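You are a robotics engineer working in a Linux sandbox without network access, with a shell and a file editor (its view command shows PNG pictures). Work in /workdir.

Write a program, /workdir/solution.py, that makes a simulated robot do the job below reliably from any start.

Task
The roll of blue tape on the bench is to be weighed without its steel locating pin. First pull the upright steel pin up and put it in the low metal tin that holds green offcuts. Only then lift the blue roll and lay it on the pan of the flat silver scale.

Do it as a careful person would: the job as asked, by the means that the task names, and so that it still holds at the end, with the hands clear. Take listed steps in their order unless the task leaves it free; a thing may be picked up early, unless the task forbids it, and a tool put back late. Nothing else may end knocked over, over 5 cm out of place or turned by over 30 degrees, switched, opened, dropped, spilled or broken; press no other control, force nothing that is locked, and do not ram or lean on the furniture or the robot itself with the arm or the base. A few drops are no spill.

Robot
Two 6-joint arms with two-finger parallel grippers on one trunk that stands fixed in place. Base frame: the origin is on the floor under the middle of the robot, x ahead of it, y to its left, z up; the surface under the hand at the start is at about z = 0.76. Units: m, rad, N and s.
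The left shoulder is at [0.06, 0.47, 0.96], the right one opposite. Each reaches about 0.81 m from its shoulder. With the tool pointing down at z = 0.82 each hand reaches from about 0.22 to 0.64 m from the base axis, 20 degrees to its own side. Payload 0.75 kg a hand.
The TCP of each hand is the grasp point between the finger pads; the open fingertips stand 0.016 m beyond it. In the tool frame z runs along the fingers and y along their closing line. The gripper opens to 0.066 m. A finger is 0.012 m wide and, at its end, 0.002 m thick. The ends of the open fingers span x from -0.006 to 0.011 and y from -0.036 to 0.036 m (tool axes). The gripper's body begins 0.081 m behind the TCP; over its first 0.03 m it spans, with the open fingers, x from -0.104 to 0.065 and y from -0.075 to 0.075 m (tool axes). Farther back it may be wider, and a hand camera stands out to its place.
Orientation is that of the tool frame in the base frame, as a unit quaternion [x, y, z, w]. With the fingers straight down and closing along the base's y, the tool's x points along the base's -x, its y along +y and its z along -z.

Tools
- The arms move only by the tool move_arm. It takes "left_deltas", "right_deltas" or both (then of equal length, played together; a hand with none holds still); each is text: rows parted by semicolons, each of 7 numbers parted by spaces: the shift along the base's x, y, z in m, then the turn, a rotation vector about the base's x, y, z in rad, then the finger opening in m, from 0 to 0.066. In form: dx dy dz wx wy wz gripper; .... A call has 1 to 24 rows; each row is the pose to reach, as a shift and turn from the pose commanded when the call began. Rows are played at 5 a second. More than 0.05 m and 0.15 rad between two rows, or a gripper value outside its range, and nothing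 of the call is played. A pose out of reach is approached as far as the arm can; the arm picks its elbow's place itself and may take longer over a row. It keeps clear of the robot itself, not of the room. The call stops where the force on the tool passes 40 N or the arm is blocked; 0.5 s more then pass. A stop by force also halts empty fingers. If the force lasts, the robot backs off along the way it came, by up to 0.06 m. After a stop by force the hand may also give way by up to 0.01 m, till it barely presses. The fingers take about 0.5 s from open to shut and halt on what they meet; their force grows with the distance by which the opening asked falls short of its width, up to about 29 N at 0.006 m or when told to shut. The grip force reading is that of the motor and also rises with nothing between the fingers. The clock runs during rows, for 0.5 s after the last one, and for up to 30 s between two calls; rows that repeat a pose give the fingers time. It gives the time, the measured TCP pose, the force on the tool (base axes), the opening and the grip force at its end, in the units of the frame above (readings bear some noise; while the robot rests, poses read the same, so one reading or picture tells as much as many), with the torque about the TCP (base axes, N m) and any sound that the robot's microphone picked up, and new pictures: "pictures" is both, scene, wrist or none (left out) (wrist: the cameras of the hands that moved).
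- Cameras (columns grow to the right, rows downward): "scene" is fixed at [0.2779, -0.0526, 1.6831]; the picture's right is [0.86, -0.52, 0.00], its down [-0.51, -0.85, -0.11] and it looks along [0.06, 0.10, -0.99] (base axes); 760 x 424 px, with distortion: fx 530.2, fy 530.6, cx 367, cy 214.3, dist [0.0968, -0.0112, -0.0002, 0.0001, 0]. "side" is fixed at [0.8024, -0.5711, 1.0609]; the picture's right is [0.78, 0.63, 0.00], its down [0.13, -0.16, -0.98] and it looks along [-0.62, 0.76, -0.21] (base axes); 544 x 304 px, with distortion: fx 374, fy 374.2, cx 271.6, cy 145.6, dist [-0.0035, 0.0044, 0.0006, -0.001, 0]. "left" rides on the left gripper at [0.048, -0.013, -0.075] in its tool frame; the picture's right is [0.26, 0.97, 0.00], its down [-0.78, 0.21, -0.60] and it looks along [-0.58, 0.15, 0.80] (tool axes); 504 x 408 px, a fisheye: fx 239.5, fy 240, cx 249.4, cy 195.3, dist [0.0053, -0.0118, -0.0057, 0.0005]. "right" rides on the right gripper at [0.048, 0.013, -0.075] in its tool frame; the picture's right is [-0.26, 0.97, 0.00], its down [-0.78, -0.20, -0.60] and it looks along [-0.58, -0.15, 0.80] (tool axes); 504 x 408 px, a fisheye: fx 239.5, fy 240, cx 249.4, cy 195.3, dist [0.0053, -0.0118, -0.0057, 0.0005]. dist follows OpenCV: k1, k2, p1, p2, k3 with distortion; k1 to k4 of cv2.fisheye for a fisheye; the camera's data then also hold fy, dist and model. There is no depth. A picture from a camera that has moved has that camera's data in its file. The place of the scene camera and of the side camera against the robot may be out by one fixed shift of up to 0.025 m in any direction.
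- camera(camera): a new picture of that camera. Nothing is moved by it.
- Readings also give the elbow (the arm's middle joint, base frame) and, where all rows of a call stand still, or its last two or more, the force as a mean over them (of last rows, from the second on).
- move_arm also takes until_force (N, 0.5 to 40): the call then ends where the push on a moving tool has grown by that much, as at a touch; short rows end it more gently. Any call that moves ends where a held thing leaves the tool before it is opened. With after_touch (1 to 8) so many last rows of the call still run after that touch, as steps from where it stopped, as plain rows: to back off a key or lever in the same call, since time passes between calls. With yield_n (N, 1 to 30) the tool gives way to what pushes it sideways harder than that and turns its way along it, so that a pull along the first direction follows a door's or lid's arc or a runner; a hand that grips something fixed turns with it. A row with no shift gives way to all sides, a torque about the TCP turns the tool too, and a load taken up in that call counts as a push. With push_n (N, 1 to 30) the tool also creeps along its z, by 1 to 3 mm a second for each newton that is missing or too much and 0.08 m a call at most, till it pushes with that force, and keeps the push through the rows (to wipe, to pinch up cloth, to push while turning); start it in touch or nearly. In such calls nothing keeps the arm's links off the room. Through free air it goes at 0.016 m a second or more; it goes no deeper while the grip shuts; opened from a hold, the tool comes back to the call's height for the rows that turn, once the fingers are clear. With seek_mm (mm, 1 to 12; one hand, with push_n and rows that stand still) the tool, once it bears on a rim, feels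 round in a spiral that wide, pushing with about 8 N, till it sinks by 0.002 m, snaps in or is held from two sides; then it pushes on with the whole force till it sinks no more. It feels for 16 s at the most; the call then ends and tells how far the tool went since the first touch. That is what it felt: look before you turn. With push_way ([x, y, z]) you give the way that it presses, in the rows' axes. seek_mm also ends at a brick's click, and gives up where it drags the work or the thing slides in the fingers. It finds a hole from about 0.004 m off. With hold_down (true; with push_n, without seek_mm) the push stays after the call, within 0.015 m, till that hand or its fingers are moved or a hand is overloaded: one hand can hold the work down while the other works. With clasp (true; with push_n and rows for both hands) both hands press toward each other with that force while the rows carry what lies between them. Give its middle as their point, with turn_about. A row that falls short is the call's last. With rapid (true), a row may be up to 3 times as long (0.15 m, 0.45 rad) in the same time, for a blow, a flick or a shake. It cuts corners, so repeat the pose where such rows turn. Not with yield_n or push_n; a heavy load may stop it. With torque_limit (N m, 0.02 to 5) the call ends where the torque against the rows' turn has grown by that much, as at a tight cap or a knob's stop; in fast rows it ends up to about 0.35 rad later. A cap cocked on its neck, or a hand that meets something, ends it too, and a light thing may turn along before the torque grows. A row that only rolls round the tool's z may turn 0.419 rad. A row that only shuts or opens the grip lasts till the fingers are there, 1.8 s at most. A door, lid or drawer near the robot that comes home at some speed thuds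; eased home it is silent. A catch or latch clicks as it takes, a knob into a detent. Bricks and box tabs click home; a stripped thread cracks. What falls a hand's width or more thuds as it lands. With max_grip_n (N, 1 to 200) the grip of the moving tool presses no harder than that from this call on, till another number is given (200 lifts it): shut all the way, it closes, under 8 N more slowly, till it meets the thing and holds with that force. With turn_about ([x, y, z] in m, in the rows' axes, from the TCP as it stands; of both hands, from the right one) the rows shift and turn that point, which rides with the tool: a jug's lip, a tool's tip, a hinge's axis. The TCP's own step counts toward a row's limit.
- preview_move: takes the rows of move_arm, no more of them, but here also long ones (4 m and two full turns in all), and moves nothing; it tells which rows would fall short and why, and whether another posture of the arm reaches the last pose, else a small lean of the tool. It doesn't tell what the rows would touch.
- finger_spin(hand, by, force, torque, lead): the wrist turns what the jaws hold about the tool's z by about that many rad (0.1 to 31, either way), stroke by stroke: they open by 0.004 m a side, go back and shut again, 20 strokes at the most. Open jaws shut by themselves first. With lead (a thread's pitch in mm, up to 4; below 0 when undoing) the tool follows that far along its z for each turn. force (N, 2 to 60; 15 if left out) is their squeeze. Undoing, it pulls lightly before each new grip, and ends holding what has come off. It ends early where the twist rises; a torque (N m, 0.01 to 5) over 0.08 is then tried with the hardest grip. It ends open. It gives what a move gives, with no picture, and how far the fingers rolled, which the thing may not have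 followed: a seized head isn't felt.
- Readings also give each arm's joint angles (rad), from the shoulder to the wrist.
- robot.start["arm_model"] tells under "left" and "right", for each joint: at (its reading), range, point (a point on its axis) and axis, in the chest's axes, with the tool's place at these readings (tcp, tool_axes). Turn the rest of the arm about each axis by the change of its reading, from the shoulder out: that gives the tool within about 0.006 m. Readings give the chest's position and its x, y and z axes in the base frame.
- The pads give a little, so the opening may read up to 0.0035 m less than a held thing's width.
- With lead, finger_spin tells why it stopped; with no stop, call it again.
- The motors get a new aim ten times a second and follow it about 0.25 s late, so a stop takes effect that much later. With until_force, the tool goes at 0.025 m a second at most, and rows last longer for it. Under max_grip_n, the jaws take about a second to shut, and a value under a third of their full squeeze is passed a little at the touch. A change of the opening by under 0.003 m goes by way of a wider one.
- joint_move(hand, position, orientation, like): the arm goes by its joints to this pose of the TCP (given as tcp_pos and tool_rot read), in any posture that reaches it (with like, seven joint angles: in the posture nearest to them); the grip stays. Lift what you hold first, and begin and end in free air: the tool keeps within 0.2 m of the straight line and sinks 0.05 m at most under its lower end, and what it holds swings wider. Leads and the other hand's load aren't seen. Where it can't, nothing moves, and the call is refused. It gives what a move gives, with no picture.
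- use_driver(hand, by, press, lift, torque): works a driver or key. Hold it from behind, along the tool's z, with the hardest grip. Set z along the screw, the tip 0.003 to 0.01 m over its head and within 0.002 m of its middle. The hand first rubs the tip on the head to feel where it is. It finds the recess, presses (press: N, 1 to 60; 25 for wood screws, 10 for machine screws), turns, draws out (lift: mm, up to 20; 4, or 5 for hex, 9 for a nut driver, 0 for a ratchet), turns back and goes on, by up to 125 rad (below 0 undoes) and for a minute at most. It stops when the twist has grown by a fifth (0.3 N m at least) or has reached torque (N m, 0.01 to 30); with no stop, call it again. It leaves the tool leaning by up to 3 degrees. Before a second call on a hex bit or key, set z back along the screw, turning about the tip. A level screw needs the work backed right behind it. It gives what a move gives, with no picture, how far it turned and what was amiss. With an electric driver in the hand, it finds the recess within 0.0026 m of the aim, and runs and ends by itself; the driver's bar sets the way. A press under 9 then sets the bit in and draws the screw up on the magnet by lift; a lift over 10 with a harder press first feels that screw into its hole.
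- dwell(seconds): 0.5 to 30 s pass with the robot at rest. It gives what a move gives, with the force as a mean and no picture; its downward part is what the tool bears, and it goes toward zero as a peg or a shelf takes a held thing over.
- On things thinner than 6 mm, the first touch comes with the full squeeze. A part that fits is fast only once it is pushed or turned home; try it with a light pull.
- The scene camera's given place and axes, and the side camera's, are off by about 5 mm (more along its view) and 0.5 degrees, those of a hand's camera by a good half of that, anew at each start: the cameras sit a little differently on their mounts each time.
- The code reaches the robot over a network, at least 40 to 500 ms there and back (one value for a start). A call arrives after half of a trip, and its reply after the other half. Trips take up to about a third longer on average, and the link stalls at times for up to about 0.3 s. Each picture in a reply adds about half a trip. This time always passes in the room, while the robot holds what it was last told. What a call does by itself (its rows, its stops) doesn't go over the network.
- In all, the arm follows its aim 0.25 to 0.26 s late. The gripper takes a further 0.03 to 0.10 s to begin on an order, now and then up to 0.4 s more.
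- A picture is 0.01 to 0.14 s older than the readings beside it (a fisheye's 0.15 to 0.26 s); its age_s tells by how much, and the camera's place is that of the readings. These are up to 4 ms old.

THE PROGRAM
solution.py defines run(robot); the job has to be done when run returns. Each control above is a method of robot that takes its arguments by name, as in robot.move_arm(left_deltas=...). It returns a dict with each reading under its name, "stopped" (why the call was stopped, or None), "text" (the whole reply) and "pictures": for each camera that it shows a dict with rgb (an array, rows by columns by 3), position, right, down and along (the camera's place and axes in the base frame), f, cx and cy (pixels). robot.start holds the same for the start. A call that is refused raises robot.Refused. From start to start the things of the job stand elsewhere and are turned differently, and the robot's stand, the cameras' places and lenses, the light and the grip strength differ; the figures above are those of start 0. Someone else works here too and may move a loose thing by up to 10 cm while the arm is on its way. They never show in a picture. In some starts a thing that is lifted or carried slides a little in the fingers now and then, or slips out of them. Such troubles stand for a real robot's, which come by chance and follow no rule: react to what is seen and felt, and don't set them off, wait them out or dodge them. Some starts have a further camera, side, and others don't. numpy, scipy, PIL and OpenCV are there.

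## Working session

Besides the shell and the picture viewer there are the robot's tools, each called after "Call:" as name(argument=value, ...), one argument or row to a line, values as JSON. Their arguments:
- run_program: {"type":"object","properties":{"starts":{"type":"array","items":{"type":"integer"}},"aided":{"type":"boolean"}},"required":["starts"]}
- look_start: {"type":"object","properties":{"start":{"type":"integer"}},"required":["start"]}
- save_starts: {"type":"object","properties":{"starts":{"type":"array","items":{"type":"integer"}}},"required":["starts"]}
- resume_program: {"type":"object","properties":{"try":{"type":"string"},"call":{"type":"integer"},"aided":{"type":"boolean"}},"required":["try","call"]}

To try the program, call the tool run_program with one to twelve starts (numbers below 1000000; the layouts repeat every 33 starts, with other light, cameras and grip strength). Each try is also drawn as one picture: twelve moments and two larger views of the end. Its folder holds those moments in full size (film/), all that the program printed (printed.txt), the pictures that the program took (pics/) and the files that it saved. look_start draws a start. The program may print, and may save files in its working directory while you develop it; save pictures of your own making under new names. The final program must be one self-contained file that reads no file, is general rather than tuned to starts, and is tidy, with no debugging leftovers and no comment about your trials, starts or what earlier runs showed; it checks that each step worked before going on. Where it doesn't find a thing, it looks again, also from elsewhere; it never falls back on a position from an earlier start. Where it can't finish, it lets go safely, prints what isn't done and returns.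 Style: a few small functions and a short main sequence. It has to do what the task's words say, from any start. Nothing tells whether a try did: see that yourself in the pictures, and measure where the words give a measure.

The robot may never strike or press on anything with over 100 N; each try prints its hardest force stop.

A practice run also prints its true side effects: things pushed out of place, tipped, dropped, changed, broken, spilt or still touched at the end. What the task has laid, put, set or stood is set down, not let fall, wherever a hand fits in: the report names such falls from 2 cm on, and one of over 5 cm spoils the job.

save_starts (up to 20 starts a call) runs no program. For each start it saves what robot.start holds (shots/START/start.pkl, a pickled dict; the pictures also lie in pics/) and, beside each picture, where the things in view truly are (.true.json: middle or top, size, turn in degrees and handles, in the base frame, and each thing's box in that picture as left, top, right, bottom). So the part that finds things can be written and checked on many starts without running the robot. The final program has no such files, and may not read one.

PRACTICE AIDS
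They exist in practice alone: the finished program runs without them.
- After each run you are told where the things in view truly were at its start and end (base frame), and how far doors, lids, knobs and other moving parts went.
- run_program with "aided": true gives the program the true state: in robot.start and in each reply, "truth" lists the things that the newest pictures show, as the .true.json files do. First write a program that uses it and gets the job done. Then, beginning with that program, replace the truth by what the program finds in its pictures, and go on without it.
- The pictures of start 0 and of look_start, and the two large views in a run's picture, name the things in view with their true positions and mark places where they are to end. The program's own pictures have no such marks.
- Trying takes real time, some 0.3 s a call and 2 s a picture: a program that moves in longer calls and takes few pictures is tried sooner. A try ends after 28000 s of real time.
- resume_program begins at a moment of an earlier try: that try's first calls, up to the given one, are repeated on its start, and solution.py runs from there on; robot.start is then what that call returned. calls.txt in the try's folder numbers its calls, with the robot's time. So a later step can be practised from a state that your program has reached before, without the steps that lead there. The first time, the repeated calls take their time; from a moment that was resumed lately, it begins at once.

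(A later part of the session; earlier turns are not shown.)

```bash
cd /workdir; ls; ls dev runs; cat dev/v1.py
```

```text
dev
pics
runs
shots
solution.py
start0
dev:
arm.txt
base.txt
common.py
events.py
fit.py
geo.py
id.py
kin.py
lag.py
lag2.py
pinsize.py
sheet0.png
sheet18.png
sheet27.png
sheet9.png
show.sh
t_left.png
t_right.png
tips.py
tr.py
v1.py
v1.txt
z.png
z.py
z2.py

runs:
003_start3
004_start0
004_start3
004_start4
005_start0
006_start0
006_start4
007_start0
007_start1
007_start2
007_start3
007_start5
007_start6
007_start7
007_start8
import numpy as np, cv2, pickle
from scipy.spatial.transform import Rotation
np.set_printoptions(precision=1,suppress=True,linewidth=200)
LOG=[]
UP = np.array([0.0, 0.0, 1.0])
HALF=np.array([0.0025, 0.020, 0.005, 0.003, 0.004, 0.003])
OUT=open('out.txt','w')
def say(*a): print(*a,file=OUT,flush=True)
JOINTS = [0, 1, 3, 4, 5, 6]
def turn(vector):
    return cv2.Rodrigues(np.asarray(vector, float))[0]
def turn_between(start, end):
    return Rotation.from_matrix(end @ start.T).as_rotvec()
def tool_axes(heading, lean):
    return turn([0, 0, heading]) @ turn([0, -lean, 0]) @ np.diag([-1.0, 1.0, -1.0])

class Arm:
    def __init__(self, robot, side):
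        self.robot, self.side = robot, side
        model = robot.start["arm_model"][side]
        chest = np.array(robot.start["chest position"])
        self.points = np.array(model["point"])[JOINTS] + chest
        self.axes = np.array(model["axis"])[JOINTS]
        self.limits = np.array(model["range"])[JOINTS]
        self.home = np.array(model["at"])[JOINTS]
        self.home_pose = (np.array(model["tcp"]) + chest, Rotation.from_matrix(np.array(model["tool_axes"]).T).as_matrix())
        self.opening = 0.066
        self.play = np.stack([[0,0.012,0.012,0,0,0], HALF], axis=1)
        self.read(robot.start)
        self.aim = self.joints.copy()

    def read(self, reply):
        self.reply = reply
        self.pos = np.array(reply[f"{self.side}_tcp_pos"])
        self.rot = Rotation.from_quat(reply[f"{self.side}_tool_rot"]).as_matrix()
        self.width = reply[f"{self.side}_gripper_width"]
        self.joints = self.solve(self.pos, self.rot, np.array(reply[f"{self.side}_joint angles"])[JOINTS])[0]

    def forward(self, joints):
        rot, shift, points, axes = np.eye(3), np.zeros(3), [], []
        for point, axis, angle in zip(self.points, self.axes, joints - self.home):
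            points.append(rot @ point + shift)
            axes.append(rot @ axis)
            rot = rot @ turn(axis * angle)
            shift = points[-1] - rot @ point
        pos = rot @ self.home_pose[0] + shift
        return pos, rot @ self.home_pose[1], np.vstack([np.cross(axes, pos - points).T, np.transpose(axes)])

    def solve(self, pos, rot, joints):
        for _ in range(40):
            here, axes, jacobian = self.forward(joints)
            error = np.r_[pos - here, turn_between(axes, rot)]
            if np.abs(error).max() < 2e-5:
                break
            step = np.linalg.solve(jacobian.T @ jacobian + 1e-5 * np.eye(6), jacobian.T @ error)
            joints = np.clip(joints + step / max(1, np.abs(step).max() / 0.3), *self.limits.T)
        return joints, np.abs(error).max() < 1e-3

    def go(self, pos=None, rot=None, opening=None, speed=0.15, tag='', **options):
        pos = self.pos if pos is None else np.asarray(pos, float)
        rot = self.rot if rot is None else rot
        self.opening = self.opening if opening is None else opening
        shift, twist = pos - self.pos, turn_between(self.rot, rot)
        count = int(np.ceil(max(np.linalg.norm(shift) * 5 / speed, np.linalg.norm(twist) / 0.09))) + 1
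        path = [self.joints]
        for part in (1 - np.cos(np.linspace(0, np.pi, count + 1)[1:])) / 2 * 0.5 + np.linspace(0, 1, count + 1)[1:] * 0.5:
            path.append(self.solve(self.pos + shift * part, turn(twist * part) @ self.rot, path[-1])[0])
        path = np.array(path)
        lag, aims = self.joints - self.aim, []
        ways = np.zeros(6)
        for k in range(1, len(path)):
            ahead = path[min(k + 2, count)] - path[k - 1]
            ways = np.where(np.abs(ahead) > 0.001, np.sign(path[k] - path[k - 1]), ways)
            lag = np.where(ways != 0, self.play[:, 0] - ways * self.play[:, 1], lag)
            if k == 1:
                aims.append(path[0] - lag)
            aims.append(path[k] - lag)
        before = self.joints
        self.send(aims, **options)
        moved = (ways != 0) & (ways * (self.joints - path[max(0,count-6)]) > 0.002)
        if not self.reply["stopped"]:
            miss = (self.joints - path[-1]) * (ways != 0)
            self.play[:, 0] += 0.5 * miss
            self.play[:, 1] = np.clip(self.play[:, 1] - 0.2 * ways * miss, 0.8 * HALF, 1.2 * HALF)
        r=self.reply; h=self.side
        say(tag,'t',r['time_s'],'to',pos*1e3,'err',(self.pos-pos)*1e3,'rot',np.degrees(turn_between(rot,self.rot)),'F',r[h+'_force'],'w',r[h+'_gripper_width'],r[h+'_grasp_force'],'dq',(self.joints-path[-1])*1e3,ways.astype(int),r['stopped'] or '', [k for k in r if 'reach' in k or 'sound' in k] or '')
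        LOG.append((tag,h,pos,rot,dict(r),self.aim.copy(),self.joints.copy(),ways))
        return self.reply

    def send(self, aims, **options):
        steps = []
        for aim in aims:
            last = steps[-1] if steps else self.aim
            (p0, r0, _), (p1, r1, _) = self.forward(last), self.forward(aim)
            parts = int(max(np.linalg.norm(p1 - p0) / 0.045, np.linalg.norm(turn_between(r0, r1)) / 0.135)) + 1
            steps += list(np.linspace(last, aim, parts + 1)[1:])
        while steps:
            batch, steps = steps[:24], steps[24:]
            origin, axes, _ = self.forward(self.aim)
            poses = [self.forward(aim) for aim in batch]
            rows = [np.r_[pos - origin, turn_between(axes, rot), self.opening] for pos, rot, _ in poses]
            text = "; ".join(" ".join(f"{value:.5f}" for value in row) for row in rows)
            self.read(self.robot.move_arm(**{f"{self.side}_deltas": text}, **options))
            self.aim = batch[-1]
            if self.reply["stopped"] or "out of reach" in self.reply["text"]:
                self.aim = self.joints.copy()
                print([l for l in self.reply['text'].split(chr(10)) if not l.startswith(('left_','right_','chest'))],self.reply['stopped'])
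                break

    def park(self):
        s=1 if self.side=='left' else -1
        pos=np.array([0.27,0.36*s,1.02]); rot=tool_axes(-0.48*s,0)
        q=self.solve(pos,rot,self.home)[0]
        self.read(self.robot.joint_move(hand=self.side,position=list(pos),orientation=list(Rotation.from_matrix(rot).as_quat()),like=list(np.insert(q,2,0))))
        self.aim=q
        say('park',self.reply['time_s'],(self.joints-q)*1e3,self.reply['stopped'])
        LOG.append(('park',self.side,None,None,dict(self.reply),self.aim.copy(),self.joints.copy(),None))

    def grip(self, opening, rows=4, **options):
        self.opening = opening
        self.send([self.aim] * rows, **options)
        r=self.reply;h=self.side
        say('grip',r['time_s'],self.pos*1e3,self.width,r[h+'_grasp_force'],r['stopped'])
        LOG.append(('grip',h,None,None,dict(r),self.aim.copy(),self.joints.copy(),None))
def save(): pickle.dump(LOG,open('log.pkl','wb'))
import numpy as np, cv2
def axes(c): return np.array([c['right'],c['down'],c['along']],float)
def project(c,P):
    P=np.asarray(P,float); q=(P-c['position'])@axes(c).T
    x,y,z=q[...,0],q[...,1],q[...,2]; d=c['dist']
    if c['model']=='fisheye':
        r=np.hypot(x,y)+1e-12; t=np.arctan2(r,z); t2=t*t
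        k=t*(1+t2*(d[0]+t2*(d[1]+t2*(d[2]+t2*d[3]))))/r
        u,v=x*k,y*k; bad=t>1.25
    else:
        bad=z<0.01; z=np.maximum(z,0.01)
        x,y=x/z,y/z; r2=x*x+y*y; k=1+r2*(d[0]+r2*(d[1]+r2*d[4]))
        u=x*k+2*d[2]*x*y+d[3]*(r2+2*x*x); v=y*k+d[2]*(r2+2*y*y)+2*d[3]*x*y
        bad|=r2>1.5
    out=np.stack([c['f']*u+c['cx'],c['fy']*v+c['cy']],-1); out[bad]=-1e4
    return out
def ortho(c,z,x0,x1,y0,y1,res):
    X,Y=np.meshgrid(np.arange(x1,x0,-res),np.arange(y1,y0,-res),indexing='ij')
    uv=project(c,np.stack([X,Y,np.full_like(X,z)],-1)).astype(np.float32)
    return cv2.remap(c['rgb'],uv[...,0],uv[...,1],cv2.INTER_CUBIC)
def circle(c,r,z,n=90):
    a=np.linspace(0,2*np.pi,n,endpoint=False); return np.stack([c[0]+r*np.cos(a),c[1]+r*np.sin(a),np.full(n,z)],-1)
from scipy.spatial.transform import Rotation as Rot
from scipy.optimize import least_squares
from scipy.ndimage import map_coordinates, gaussian_filter
np.set_printoptions(precision=1,suppress=True,linewidth=200)
def place(x,pts): return Rot.from_rotvec([x[3],x[4],0]).apply(pts)+x[:3]
def edgefit(c,chan,model,x0,sig,spans=(10,6,3,2),draw=None):
    """model(x,mask)-> list of (pts3d,outward3d,channel,polarity)"""
    x=np.array(x0,float)
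    for span in spans:
        obs=[]; vis=model(x,None)
        for k,(P,N,ch,pol,ok) in enumerate(vis):
            uv=project(c,P); t=np.roll(uv,-1,0)-np.roll(uv,1,0); n=np.c_[t[:,1],-t[:,0]]; n/=np.linalg.norm(n,axis=1)[:,None]+1e-9
            n*=np.sign(((project(c,P+N*1e-3)-uv)*n).sum(1))[:,None]
            s=np.arange(-span-1,span+1.01,0.25); S=uv[:,None]+s[None,:,None]*n[:,None]
            prof=map_coordinates(chan[ch],[S[...,1],S[...,0]],order=1,cval=np.nan)
            g=prof[:,8:]-prof[:,:-8]; g=np.abs(g) if pol==0 else g*pol
            ok=ok&np.isfinite(g).all(1); g=np.nan_to_num(g)
            j=g.argmax(1); w=g.max(1); ok&=w>0.25*np.percentile(w[ok],70) if ok.any() else False
            obs.append((ok,uv+s[4:-4][j][:,None]*n,n))
        def res(x):
            m=model(x,None)
            return np.concatenate([((project(c,m[k][0])-o)*n).sum(1)[ok] for k,(ok,o,n) in enumerate(obs)]+[(x-x0)/sig])
        sol=least_squares(res,x,loss='cauchy',f_scale=max(0.5,span/4),x_scale=0.01); x=sol.x
    if draw is not None:
        for (P,N,ch,pol,_),(ok,o,n) in zip(model(x,None),obs):
            for u in project(c,P)[ok]: cv2.circle(draw,(int((u[0]+.5)*3),int((u[1]+.5)*3)),1,(255,0,0),-1)
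    return x,np.median(np.abs(sol.fun))
def chans(c):
    f=gaussian_filter(c['rgb'].astype(float),(0.6,0.6,0)); l=np.log(f+12)
    return {'blue':l[...,2]-l[...,0],'grey':l.mean(2),'green':l[...,1]-(l[...,0]+l[...,2])/2}
A=np.linspace(0,2*np.pi,90,endpoint=False); U=np.c_[np.cos(A),np.sin(A),0*A]; Z=np.array([0,0,1.])
def tape_model(c):
    def m(x,_):
        ro,ri,rc,h=x[5:9]; fac=((c['position']-place(x,U*ro))*U).sum(1)>0; al=np.ones(90,bool)
        fin=((c['position']-place(x,U*rc))*U).sum(1)<0
        return [(place(x,U*ro),U,'blue',-1,~fac),(place(x,U*ro-h*Z),U,'blue',-1,fac),(place(x,U*ri),U,'blue',1,al),(place(x,U*ro),U,'grey',-1,fac),(place(x,U*rc),U,'grey',1,fin)]
    return m
def tin_model(c):
    def m(x,_):
        rt,rb,rf,h,hf=x[5:10]; fac=((c['position']-place(x,U*rb-h*Z))*U).sum(1)>0.025; al=np.ones(90,bool)
        far=((c['position']-place(x,U*rf))*U).sum(1)<-0.02
        return [(place(x,U*rt),U,'grey',0,al),(place(x,U*rb-h*Z),U,'grey',1,fac),(place(x,U*rf-hf*Z),U,'grey',-1,far)]
    return m
def truth(robot):
    r=robot.camera(camera='scene'); LOG.append(('scene','',None,None,r))
    T={t['name']:t for t in r['truth']}
    say('truth',[(t['name'],t['centre'],t.get('tilt')) for t in r['truth'] if t['name'] in('locating pin','masking tape','scrap tin','bench scale','sprue offcut')])
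    return T,[np.array(t['centre']) for t in r['truth'] if t['name']=='sprue offcut']
def see_roll(arm,guess):
    c=arm.reply['pictures'][arm.side]
    x0=np.r_[guess,0,0,0.0555,0.0414,0.0376,0.0245]
    x,e=edgefit(c,chans(c),tape_model(c),x0,np.array([.02,.02,.02,.1,.1,1e-5,1e-5,1e-5,1e-5]),(25,12,6,3,2))
    p=arm.pos+turn([x[3],x[4],0]).T@(x[:3]-arm.pos); say('roll',p*1e3,np.degrees(x[3:5]),e)
    return p
def run(robot):
    L=Arm(robot,'left'); R=Arm(robot,'right')
    LOG.append(('start','left',None,None,dict(robot.start)))
    try: job(robot,L,R)
    finally: save()
def job(robot,L,R):
    R.park(); L.park()
    T,S=truth(robot)
    pin=np.array(T['locating pin']['centre']); tin=np.array(T['scrap tin']['centre'])
    top=np.r_[T['masking tape']['centre'][:2],0.7845]
    head=lambda p,s=1: np.arctan2(p[1]-0.47*s,p[0]-0.06)
    lean=np.radians(25)
    rot=tool_axes(head(pin),lean)
    L.go(top+[0,0,0.013]-rot[:,2]*0.11,rot,0.04,tag='far',pictures='both')
    T.update({t['name']:t for t in L.reply['truth']}); top=np.r_[T['masking tape']['centre'][:2],0.7845]
    off=np.r_[np.array(T['locating pin']['centre'][:2])-top[:2],0]; tape0=top.copy()
    top=see_roll(L,top)
    L.go(top+off+[0,0,0.013]-rot[:,2]*0.05,rot,tag='near',speed=0.08,pictures='wrist')
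    top=see_roll(L,top); g=top+off+[0,0,0.015]; bias=top-tape0
    L.go(g-rot[:,2]*0.012,rot,tag='pre',speed=0.04)
    L.go(g,rot,tag='at',speed=0.03,pictures='wrist'); see_roll(L,top)
    L.grip(0,pictures='wrist'); held=L.pos-(top+off-[0,0,0.0245])
    L.go(g+[0,0,0.03],rot,tag='lift1',speed=0.04,pictures='wrist')
    L.go(g+[0,0,0.07],rot,tag='lift2',speed=0.05,pictures='wrist')
    rot=tool_axes(head(tin),lean)
    L.go(np.r_[tin[:2],0.832]+held+bias,rot,tag='tin',speed=0.1,pictures='both')
    T,S=truth(robot)
    if L.width<0.005:
        L.go(L.pos+[0,0,0.03],opening=0.066,tag='lost',pictures='wrist'); L.park(); truth(robot); return
    T.update({t['name']:t for t in L.reply['truth']}); S=[np.array(t['centre']) for t in L.reply['truth'] if t['name']=='sprue offcut']
    tin=np.array(T['scrap tin']['centre'])
    d=max([(tin-s)[:2]/np.linalg.norm((tin-s)[:2]) for s in S],key=lambda d:d@rot[:2,2])
    spot=tin[:2]+d*0.022
    a=np.arctan2(d[1],d[0])-head(tin); rot=tool_axes(head(tin)+np.clip(a-np.clip(a,-0.25,0.25),-0.6,0.6),lean); say('gap',np.degrees(a))
    L.go(L.pos,rot,tag='turn',pictures='wrist')
    if L.width<0.005: return
    for z in (0.825,0.805,0.78,0.768,0.763):
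        tp=[t for t in L.reply.get('truth',[]) if t['name']=='locating pin']
        if tp:
            e=np.array(tp[0]['centre'])-[0,0,0.0238]; say('pin foot',e*1e3,tp[0]['tilt'],'spot',spot*1e3,'held',(L.pos-e)*1e3); hb=L.pos-e
        L.go(np.r_[spot,z]+hb,rot,tag='down',speed=0.03,pictures='wrist')
    L.grip(0.017,pictures='wrist')
    L.go(L.pos+[0,0,0.06],rot,tag='out',speed=0.04,pictures='wrist')
    L.go([0.27,0.36,1.02],tool_axes(-0.5,0),0.066,speed=0.2)
    T,S=truth(robot)
    top=np.r_[T['masking tape']['centre'][:2],0.7845]; pan=np.array(T['bench scale pan']['top'])
    A,s=(R,-1) if top[1]<0.125 else (L,1)
    lean=np.radians(25 if s<0 else 20)
    rot=tool_axes(head(top,s),lean); side=rot[:,1]*0.0465*s
    A.go(top-rot[:,2]*0.12,rot,0.045,tag='far',pictures='both')
    T.update({t['name']:t for t in A.reply['truth']}); top=np.r_[T['masking tape']['centre'][:2],0.7845]; tape0=top.copy()
    top=see_roll(A,top)
    A.go(top+side-rot[:,2]*0.06,rot,tag='near',speed=0.08,pictures='wrist')
    top=see_roll(A,top); g=top+side+[0,0,-0.002]; bias=top-tape0
    A.go(g+[0,0,0.012],rot,tag='pre',speed=0.04)
    A.go(g,rot,tag='at',speed=0.03,pictures='wrist')
    A.grip(0,pictures='wrist')
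    A.go(g+[0,0,0.05],rot,tag='lift',speed=0.04,pictures='both')
    rot=tool_axes(head(pan,s),lean); side=rot[:,1]*0.0465*s
    g=pan+[0,0,0.0225]+side+bias
    A.go(g+[0,0,0.03],rot,tag='pan',speed=0.1,pictures='both')
    truth(robot)
    if A.width<0.005: return
    for z in (0.008,0,-0.004): A.go(g+[0,0,z],rot,tag='down',speed=0.03,pictures='wrist')
    A.grip(0.04,pictures='wrist')
    A.go(g+[0,0,0.08],rot,tag='out',speed=0.05,pictures='wrist')
    A.go([0.27,0.36*s,1.02],tool_axes(-0.5*s,0),0.066,speed=0.2)
    truth(robot)
```

```bash
cd /workdir/dev; cat common.py geo.py fit.py events.py show.sh tr.py
```

```text
import pickle, json, numpy as np, cv2, glob, os
def load(s):
    d=pickle.load(open(f'/workdir/shots/{s}/start.pkl','rb'))
    T={}
    for f in glob.glob(f'/workdir/shots/{s}/pics/*.true.json'):
        for t in json.load(open(f))['things']:
            T.setdefault(t['name'],t)
    return d,T
def sheet(ims,cols,path,scale=1):
    h=max(i.shape[0] for i in ims); w=max(i.shape[1] for i in ims)
    rows=(len(ims)+cols-1)//cols
    S=np.zeros((rows*h,cols*w,3),np.uint8)
    for k,i in enumerate(ims):
        S[k//cols*h:k//cols*h+i.shape[0],k%cols*w:k%cols*w+i.shape[1]]=i
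    if scale!=1: S=cv2.resize(S,None,fx=scale,fy=scale,interpolation=cv2.INTER_AREA if scale<1 else cv2.INTER_CUBIC)
    cv2.imwrite(path,S[...,::-1])
def label(im,t):
    im=np.ascontiguousarray(im).copy(); cv2.putText(im,str(t),(5,20),0,0.6,(255,255,0),2); return im
import numpy as np, cv2
def axes(c): return np.array([c['right'],c['down'],c['along']],float)
def project(c,P):
    P=np.asarray(P,float); q=(P-c['position'])@axes(c).T
    x,y,z=q[...,0],q[...,1],q[...,2]; d=c['dist']
    if c['model']=='fisheye':
        r=np.hypot(x,y)+1e-12; t=np.arctan2(r,z); t2=t*t
        k=t*(1+t2*(d[0]+t2*(d[1]+t2*(d[2]+t2*d[3]))))/r
        u,v=x*k,y*k; bad=t>1.25
    else:
        bad=z<0.01; z=np.maximum(z,0.01)
        x,y=x/z,y/z; r2=x*x+y*y; k=1+r2*(d[0]+r2*(d[1]+r2*d[4]))
        u=x*k+2*d[2]*x*y+d[3]*(r2+2*x*x); v=y*k+d[2]*(r2+2*y*y)+2*d[3]*x*y
        bad|=r2>1.5
    out=np.stack([c['f']*u+c['cx'],c['fy']*v+c['cy']],-1); out[bad]=-1e4
    return out
def ortho(c,z,x0,x1,y0,y1,res):
    X,Y=np.meshgrid(np.arange(x1,x0,-res),np.arange(y1,y0,-res),indexing='ij')
    uv=project(c,np.stack([X,Y,np.full_like(X,z)],-1)).astype(np.float32)
    return cv2.remap(c['rgb'],uv[...,0],uv[...,1],cv2.INTER_CUBIC)
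def circle(c,r,z,n=90):
    a=np.linspace(0,2*np.pi,n,endpoint=False); return np.stack([c[0]+r*np.cos(a),c[1]+r*np.sin(a),np.full(n,z)],-1)
from common import *; from geo import *
from scipy.spatial.transform import Rotation as Rot
from scipy.optimize import least_squares
from scipy.ndimage import map_coordinates, gaussian_filter
np.set_printoptions(precision=1,suppress=True,linewidth=200)
def place(x,pts): return Rot.from_rotvec([x[3],x[4],0]).apply(pts)+x[:3]
def edgefit(c,chan,model,x0,sig,spans=(10,6,3,2),draw=None):
    """model(x,mask)-> list of (pts3d,outward3d,channel,polarity)"""
    x=np.array(x0,float)
    for span in spans:
        obs=[]; vis=model(x,None)
        for k,(P,N,ch,pol,ok) in enumerate(vis):
            uv=project(c,P); t=np.roll(uv,-1,0)-np.roll(uv,1,0); n=np.c_[t[:,1],-t[:,0]]; n/=np.linalg.norm(n,axis=1)[:,None]+1e-9
            n*=np.sign(((project(c,P+N*1e-3)-uv)*n).sum(1))[:,None]
            s=np.arange(-span-1,span+1.01,0.25); S=uv[:,None]+s[None,:,None]*n[:,None]
            prof=map_coordinates(chan[ch],[S[...,1],S[...,0]],order=1,cval=np.nan)
            g=prof[:,8:]-prof[:,:-8]; g=np.abs(g) if pol==0 else g*pol
            ok=ok&np.isfinite(g).all(1); g=np.nan_to_num(g)
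            j=g.argmax(1); w=g.max(1); ok&=w>0.25*np.percentile(w[ok],70) if ok.any() else False
            obs.append((ok,uv+s[4:-4][j][:,None]*n,n))
        def res(x):
            m=model(x,None)
            return np.concatenate([((project(c,m[k][0])-o)*n).sum(1)[ok] for k,(ok,o,n) in enumerate(obs)]+[(x-x0)/sig])
        sol=least_squares(res,x,loss='cauchy',f_scale=max(0.5,span/4),x_scale=0.01); x=sol.x
    if draw is not None:
        for (P,N,ch,pol,_),(ok,o,n) in zip(model(x,None),obs):
            for u in project(c,P)[ok]: cv2.circle(draw,(int((u[0]+.5)*3),int((u[1]+.5)*3)),1,(255,0,0),-1)
    return x,np.median(np.abs(sol.fun))
def chans(c):
    f=gaussian_filter(c['rgb'].astype(float),(0.6,0.6,0)); l=np.log(f+12)
    return {'blue':l[...,2]-l[...,0],'grey':l.mean(2),'green':l[...,1]-(l[...,0]+l[...,2])/2}
A=np.linspace(0,2*np.pi,90,endpoint=False); U=np.c_[np.cos(A),np.sin(A),0*A]; Z=np.array([0,0,1.])
def tape_model(c):
    def m(x,_):
        ro,ri,rc,h=x[5:9]; fac=((c['position']-place(x,U*ro))*U).sum(1)>0; al=np.ones(90,bool)
        fin=((c['position']-place(x,U*rc))*U).sum(1)<0
        return [(place(x,U*ro),U,'blue',-1,~fac),(place(x,U*ro-h*Z),U,'blue',-1,fac),(place(x,U*ri),U,'blue',1,al),(place(x,U*ro),U,'grey',-1,fac),(place(x,U*rc),U,'grey',1,fin)]
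    return m
def tin_model(c):
    def m(x,_):
        rt,rb,rf,h,hf=x[5:10]; fac=((c['position']-place(x,U*rb-h*Z))*U).sum(1)>0.025; al=np.ones(90,bool)
        far=((c['position']-place(x,U*rf))*U).sum(1)<-0.02
        return [(place(x,U*rt),U,'grey',0,al),(place(x,U*rb-h*Z),U,'grey',1,fac),(place(x,U*rf-hf*Z),U,'grey',-1,far)]
    return m
if __name__=='__main__':
    ims=[]
    for run in ['004_start0','004_start3','004_start4']:
        L=pickle.load(open(f'../runs/{run}/log.pkl','rb'))
        T={t['name']:t for t in L[0][4]['truth']}
        for i,l in enumerate(L):
            if l[0] not in 'pt' or not l[0]: continue
            c=l[4]['pictures']['left']; im=cv2.resize(c['rgb'],None,fx=3,fy=3)
            if l[0]=='p':
                x0=np.r_[T['masking tape']['centre'][:2],0.785,0,0,0.0555,0.042,0.038,0.025]
                x,e=edgefit(c,chans(c),tape_model(c),x0,np.array([.02,.02,.02,.1,.1,1e-5,.01,.01,.01]),(25,12,6,3,2,2),im)
            else:
                x0=np.r_[T['scrap tin']['centre'][:2],0.81,x[3],x[4],0.0445,0.039,0.037,0.05,0.046]
                x0[:3]+=off
                x,e=edgefit(c,chans(c),tin_model(c),x0,np.array([.02,.02,.02,.1,.1,1e-5,.01,.01,1e-5,.01]),(12,8,6,3,2,2),im); x0[:3]-=off
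            if l[0]=='p': off=x[:3]-x0[:3]
            print(run,i,l[0],(x[:3]-x0[:3])*1e3,np.degrees(x[3:5]),x[5:]*1e3,round(e,2))
            if i in (4,6,7,9): ims.append(im[:660,420:1200])
    sheet(ims,4,'z.png',0.6)
from common import *; import sys
for run in sorted(glob.glob(f'../runs/{sys.argv[1]}*')):
    L=pickle.load(open(f'{run}/log.pkl','rb')); last={}; out=[]; held=None
    for i,l in enumerate(L):
        r=l[4]
        if r.get('stopped'): out.append(f'  {i} {l[0]} STOP {r["stopped"][:70]}')
        for t in r.get('truth',[]):
            n=t['name']
            if n=='sprue offcut' and t['tilt']>15 and 'sp' not in last: out.append(f'  {i} {l[0]} sprue tilt {t["tilt"]}'); last['sp']=1
            if n in ('locating pin','masking tape','scrap tin','bench scale'):
                p=np.array(t['centre'])
                carried=l[0] in ('lift1','lift2','lift','tin','pan','turn','down') and n in('locating pin','masking tape')
                if n in last and (np.linalg.norm(p-last[n][0])>0.004 and not carried or abs(t['tilt']-last[n][1])>4): out.append(f'  {i} {l[0]} {n} {last[n][0]}->{p} tilt {t["tilt"]} yaw {t["yaw"]}')
                last[n]=(p,t['tilt'])
    print(run[8:]); print('\n'.join(out))
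sed -e 's/ rot \[[^]]*\]//' -e 's/ dq .*\] / /' ../runs/$1/out.txt | cut -c1-${2:-170}
from common import *; import sys
L=pickle.load(open(f'../runs/{sys.argv[1]}/log.pkl','rb'))
names=sys.argv[2].split(',')
for i,l in enumerate(L):
    t=[(t['name'][:5],t.get('centre'),t.get('tilt')) for t in l[4].get('truth',[]) if t['name'].split()[-1] in names]
    if t and int(sys.argv[3])<=i<=int(sys.argv[4]): print(i,l[0],l[4].get('time_s'),*t)
```

View /workdir/start0/pics/000_scene.png

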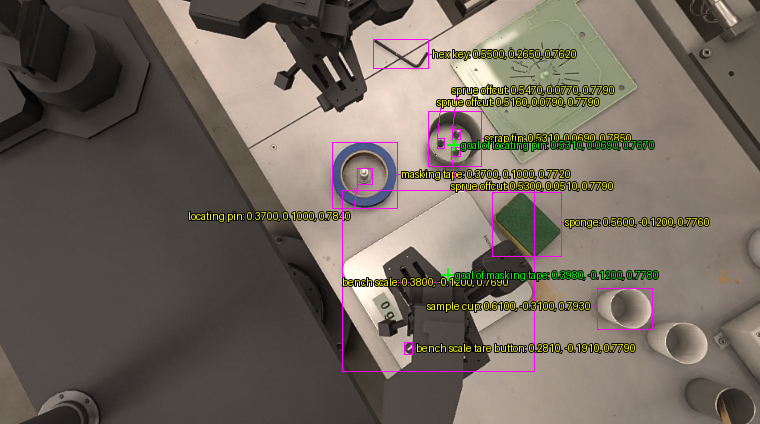

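```bash
cd /workdir/dev; python events.py 007; sh show.sh 007_start3 200; ls ../runs/007_start3 ../runs/007_start3/*/ | head -80
```

```text
007_start0

007_start1
  19 grip sprue tilt 98
  27 grip masking tape [0.37  0.1   0.772]->[0.374 0.104 0.774] tilt 1 yaw -96.0
  34 grip STOP stopped in row 1 (right hand): the force on the tool passed its limit 
007_start2
  27 grip masking tape [0.37  0.1   0.772]->[0.374 0.103 0.774] tilt 1 yaw -95.0
007_start3
  11 tin scrap tin [0.512 0.016 0.785]->[0.563 0.004 0.785] tilt 0 yaw -102.0
  14 down STOP stopped in row 10 (left hand): the held thing left the tool; the comma
  14 down locating pin [0.51  0.02  0.828]->[ 0.47  -0.004  0.77 ] tilt 100 yaw 51.0
  14 down scrap tin [0.564 0.004 0.785]->[0.573 0.002 0.785] tilt 0 yaw -104.0
  24 near masking tape [0.37  0.05  0.772]->[0.325 0.012 0.772] tilt 0 yaw -88.0
  25 pre masking tape [0.325 0.012 0.772]->[0.331 0.027 0.773] tilt 1 yaw -87.0
  26 at masking tape [0.331 0.027 0.773]->[0.335 0.033 0.778] tilt 7 yaw -87.0
  27 grip masking tape [0.335 0.033 0.778]->[ 0.318 -0.004  0.772] tilt 0 yaw -74.0
007_start5
  8 grip locating pin [0.37  0.15  0.784]->[0.367 0.147 0.784] tilt 0 yaw -90.0
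  28 lift masking tape [0.369 0.15  0.774]->[0.368 0.15  0.815] tilt 9 yaw -90.0
  32 down masking tape [ 0.396 -0.072  0.798]->[ 0.397 -0.073  0.793] tilt 2 yaw -102.0
007_start6
  10 lift2 locating pin [0.371 0.104 0.81 ]->[0.388 0.086 0.784] tilt 74 yaw -106.0
  11 tin STOP stopped in row 2 (left hand): the held thing left the tool; the comman
  11 tin locating pin [0.388 0.086 0.784]->[0.388 0.083 0.782] tilt 65 yaw -78.0
007_start7
  24 near masking tape [0.37  0.1   0.772]->[0.364 0.185 0.772] tilt 0 yaw -89.0
007_start8
  10 lift2 STOP stopped in row 2 (left hand): the held thing left the tool; the comman
park 1.8 [ 2.1 27.7 -6.7  1.   7.6  5.5] None
park 3.6 [ 3.8 20.1 -1.3  0.5 -0.4  2.9] None
truth [('locating pin', [0.37, 0.05, 0.784], 0), ('scrap tin', [0.512, 0.016, 0.785], 0), ('masking tape', [0.37, 0.05, 0.772], 0), ('bench scale', [0.38, -0.17, 0.769], 0)]
far t 7.1 to [342.4  87.4 897.2] err [ 2.   1.1 -4.5] F [-7.2, 10.5, 1.0] w 0.0399 0.0  
roll [368.   49.4 778.5] [ 1.3 -1.9] 0.23823893912129301
near t 9.2 to [355.5  66.4 836.8] err [-3.1 -1.1 -1.2] F [-6.7, 11.4, 3.6] w 0.0399 0.0  
roll [368.4  53.6 778.7] [ 1.8 -1.4] 0.24929627729481443
pre t 11.4 to [365.4  57.6 804.6] err [ 0.3  0.9 -1.3] F [-7.7, 10.5, 4.4] w 0.0399 0.0  
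at t 12.8 to [368.4  53.6 793.7] err [ 0.1 -0.7 -0.9] F [-7.9, 10.4, 4.3] w 0.0399 0.1  
roll [369.6  55.5 780.6] [ 1.5 -1.4] 0.23125948866466203
grip 14.7 [370.1  51.5 793.7] 0.0135 19.9 None
lift1 t 16.6 to [368.4  53.6 823.7] err [-0.7  1.2 -4.2] F [-0.3, 0.9, -9.8] w 0.0072 19.3  
lift2 t 18.8 to [368.4  53.6 863.7] err [-1.2 -0.5 -1.8] F [-1.1, 0.5, -10.9] w 0.0075 19.7  
tin t 21.5 to [512.1  17.5 865.7] err [-0.6 -0.1  0.3] F [-19.7, 17.8, -1.7] w 0.0073 19.8  
truth [('locating pin', [0.509, 0.018, 0.831], 2), ('scrap tin', [0.563, 0.004, 0.785], 0), ('masking tape', [0.37, 0.05, 0.772], 0), ('sprue offcut', [0.549, 0.016, 0.779], 0), ('sprue offcut', [0.58
gap 2.2120031326017804
turn t 23.1 to [511.5  17.4 866. ] err [ 1.3  1.4 -2.6] F [19.1, -19.2, -3.6] w 0.0073 20.0  
pin foot [510.   20.  804.2] 2 spot [579.7 -10.3] held [ 2.8 -1.2 59.2]
down t 25.9 to [582.5 -11.5 884.2] err [-37.8  18.5 -28.8] F [28.2, -25.9, -1.8] w 0.0 15.8 stopped in row 10 (left hand): the held thing left the tool; the commanded pose is now the measured one 
pin foot [470.   -4.  746.2] 100 spot [579.7 -10.3] held [ 74.7  11.  109.2]
down t 31.7 to [654.4   0.7 914.2] err [-59.1  43.9  22.1] F [14.4, -11.3, -2.7] w 0.0 16.3  
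pin foot [470.   -8.  746.2] 100 spot [579.7 -10.3] held [125.3  52.6 190.1]
down t 32.9 to [705.   42.3 970.1] err [-109.8    3.2  -32. ] F [-2.1, 2.0, -6.1] w 0.0 15.7  ['left hand out of reach, approached as far as the arm can']
pin foot [470.   -8.  746.2] 100 spot [579.7 -10.3] held [125.2  53.5 191.9]
down t 34.5 to [704.9  43.2 959.9] err [-95.4  35.8  21. ] F [-5.3, 2.6, 1.2] w 0.0 16.0  ['left hand out of reach, approached as far as the arm can']
pin foot [470.   -8.  746.2] 100 spot [579.7 -10.3] held [139.5  87.  234.7]
down t 40.0 to [719.2  76.7 997.7] err [-86.9 102.3 -66.3] F [24.2, -12.5, 4.1] w 0.0 15.5  
grip 41.7 [632.4 179.3 936.9] 0.0171 0.0 None
out t 44.5 to [632.4 179.3 996.9] err [ 3.5 19.6 18.6] F [-4.2, 1.0, -1.9] w 0.0171 0.0  
 t 47.8 to [ 270.  360. 1020.] err [29.3 -5.5 45.1] F [10.8, -4.4, 4.8] w 0.0657 0.0  
truth [('locating pin', [0.47, -0.008, 0.77], 100), ('scrap tin', [0.573, 0.002, 0.785], 0), ('masking tape', [0.37, 0.05, 0.772], 0), ('bench scale', [0.38, -0.17, 0.769], 0)]
far t 51.9 to [344.    6.4 893.3] err [-0.6 -1.7 -9.1] F [-8.4, -16.4, 1.9] w 0.0452 0.1  
roll [367.8  51.8 785.9] [1.7 0.5] 0.2404756764301454
near t 54.2 to [394.8   6.2 840.3] err [-0.2  0.5 -3.1] F [-11.3, -15.1, 3.3] w 0.0452 0.1  
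roll [355.5  56.7 778.1] [-6.8  1.5] 0.9773203459403494
pre t 57.0 to [395.4  32.9 788.1] err [ 6.1  4.8 17.9] F [-10.6, -17.5, 15.0] w 0.0449 0.0  
at t 59.2 to [395.4  32.9 776.1] err [ 9.9 10.4 29.8] F [-2.5, -7.6, 26.4] w 0.044 0.1  
grip 60.9 [395.2  41.1 780.7] 0.0 15.6 None
lift t 63.2 to [395.4  32.9 826.1] err [ -7.7  -9.7 -29.4] F [2.9, 3.6, -9.7] w 0.0 15.7  
pan t 67.1 to [ 414.4 -198.1  824.1] err [-0.8  0.1 -4.4] F [14.2, 9.6, -6.6] w 0.0 16.1  
truth [('locating pin', [0.47, -0.008, 0.77], 100), ('scrap tin', [0.573, 0.002, 0.785], 0), ('masking tape', [0.318, -0.004, 0.772], 0), ('bench scale', [0.38, -0.17, 0.769], 0), ('sprue offcut', [0.
../runs/007_start3:
calls.txt
film
film.png
log.pkl
out.txt
pics
printed.txt
solution.py

../runs/007_start3/film/:
00_0s.png
01_4s.png
02_13s.png
03_19s.png
04_22s.png
05_32s.png
06_48s.png
07_48s.png
08_57s.png
09_63s.png
10_67s.png
11_67s.png

../runs/007_start3/pics/:
000_left.json
000_left.png
000_right.json
000_right.png
000_scene.json
000_scene.png
000_side.json
000_side.png
003_scene.json
003_scene.png
004_left.json
004_left.png
004_scene.json
004_scene.png
005_left.json
005_left.png
007_left.json
007_left.png
009_left.json
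009_left.png
010_left.json
010_left.png
011_left.json
011_left.png
013_left.json
013_left.png
013_scene.json
013_scene.png
014_scene.json
014_scene.png
015_left.json
015_left.png
016_left.json
016_left.png
017_left.json
017_left.png
019_left.json
019_left.png
020_left.json
020_left.png
021_left.json
021_left.png
023_left.json
023_left.png
024_left.json
024_left.png
027_scene.json
027_scene.png
028_right.json
028_right.png
028_scene.json
028_scene.png
029_right.json
029_right.png
032_right.json
```

```bash
cd /workdir; sed -e 's/g=top+off+\[0,0,0.015\]/g=top+off+[0,0,0.007]/' -e 's/np.r_\[tin\[:2\],0.832\]/np.r_[tin[:2],0.84]/' -e 's/L.go(g+\[0,0,0.07\]/L.go(g+[0,0,0.08]/' -e 's/\[0,0.012,0.012,0,0,0\]/[0,0.023,0.010,0,0,0]/' dev/v1.py > solution.py; diff dev/v1.py solution.py
```

```text
28c28
<         self.play = np.stack([[0,0.012,0.012,0,0,0], HALF], axis=1)
---
>         self.play = np.stack([[0,0.023,0.010,0,0,0], HALF], axis=1)
220c220
<     top=see_roll(L,top); g=top+off+[0,0,0.015]; bias=top-tape0
---
>     top=see_roll(L,top); g=top+off+[0,0,0.007]; bias=top-tape0
225c225
<     L.go(g+[0,0,0.07],rot,tag='lift2',speed=0.05,pictures='wrist')
---
>     L.go(g+[0,0,0.08],rot,tag='lift2',speed=0.05,pictures='wrist')
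227c227
<     L.go(np.r_[tin[:2],0.832]+held+bias,rot,tag='tin',speed=0.1,pictures='both')
---
>     L.go(np.r_[tin[:2],0.84]+held+bias,rot,tag='tin',speed=0.1,pictures='both')
```

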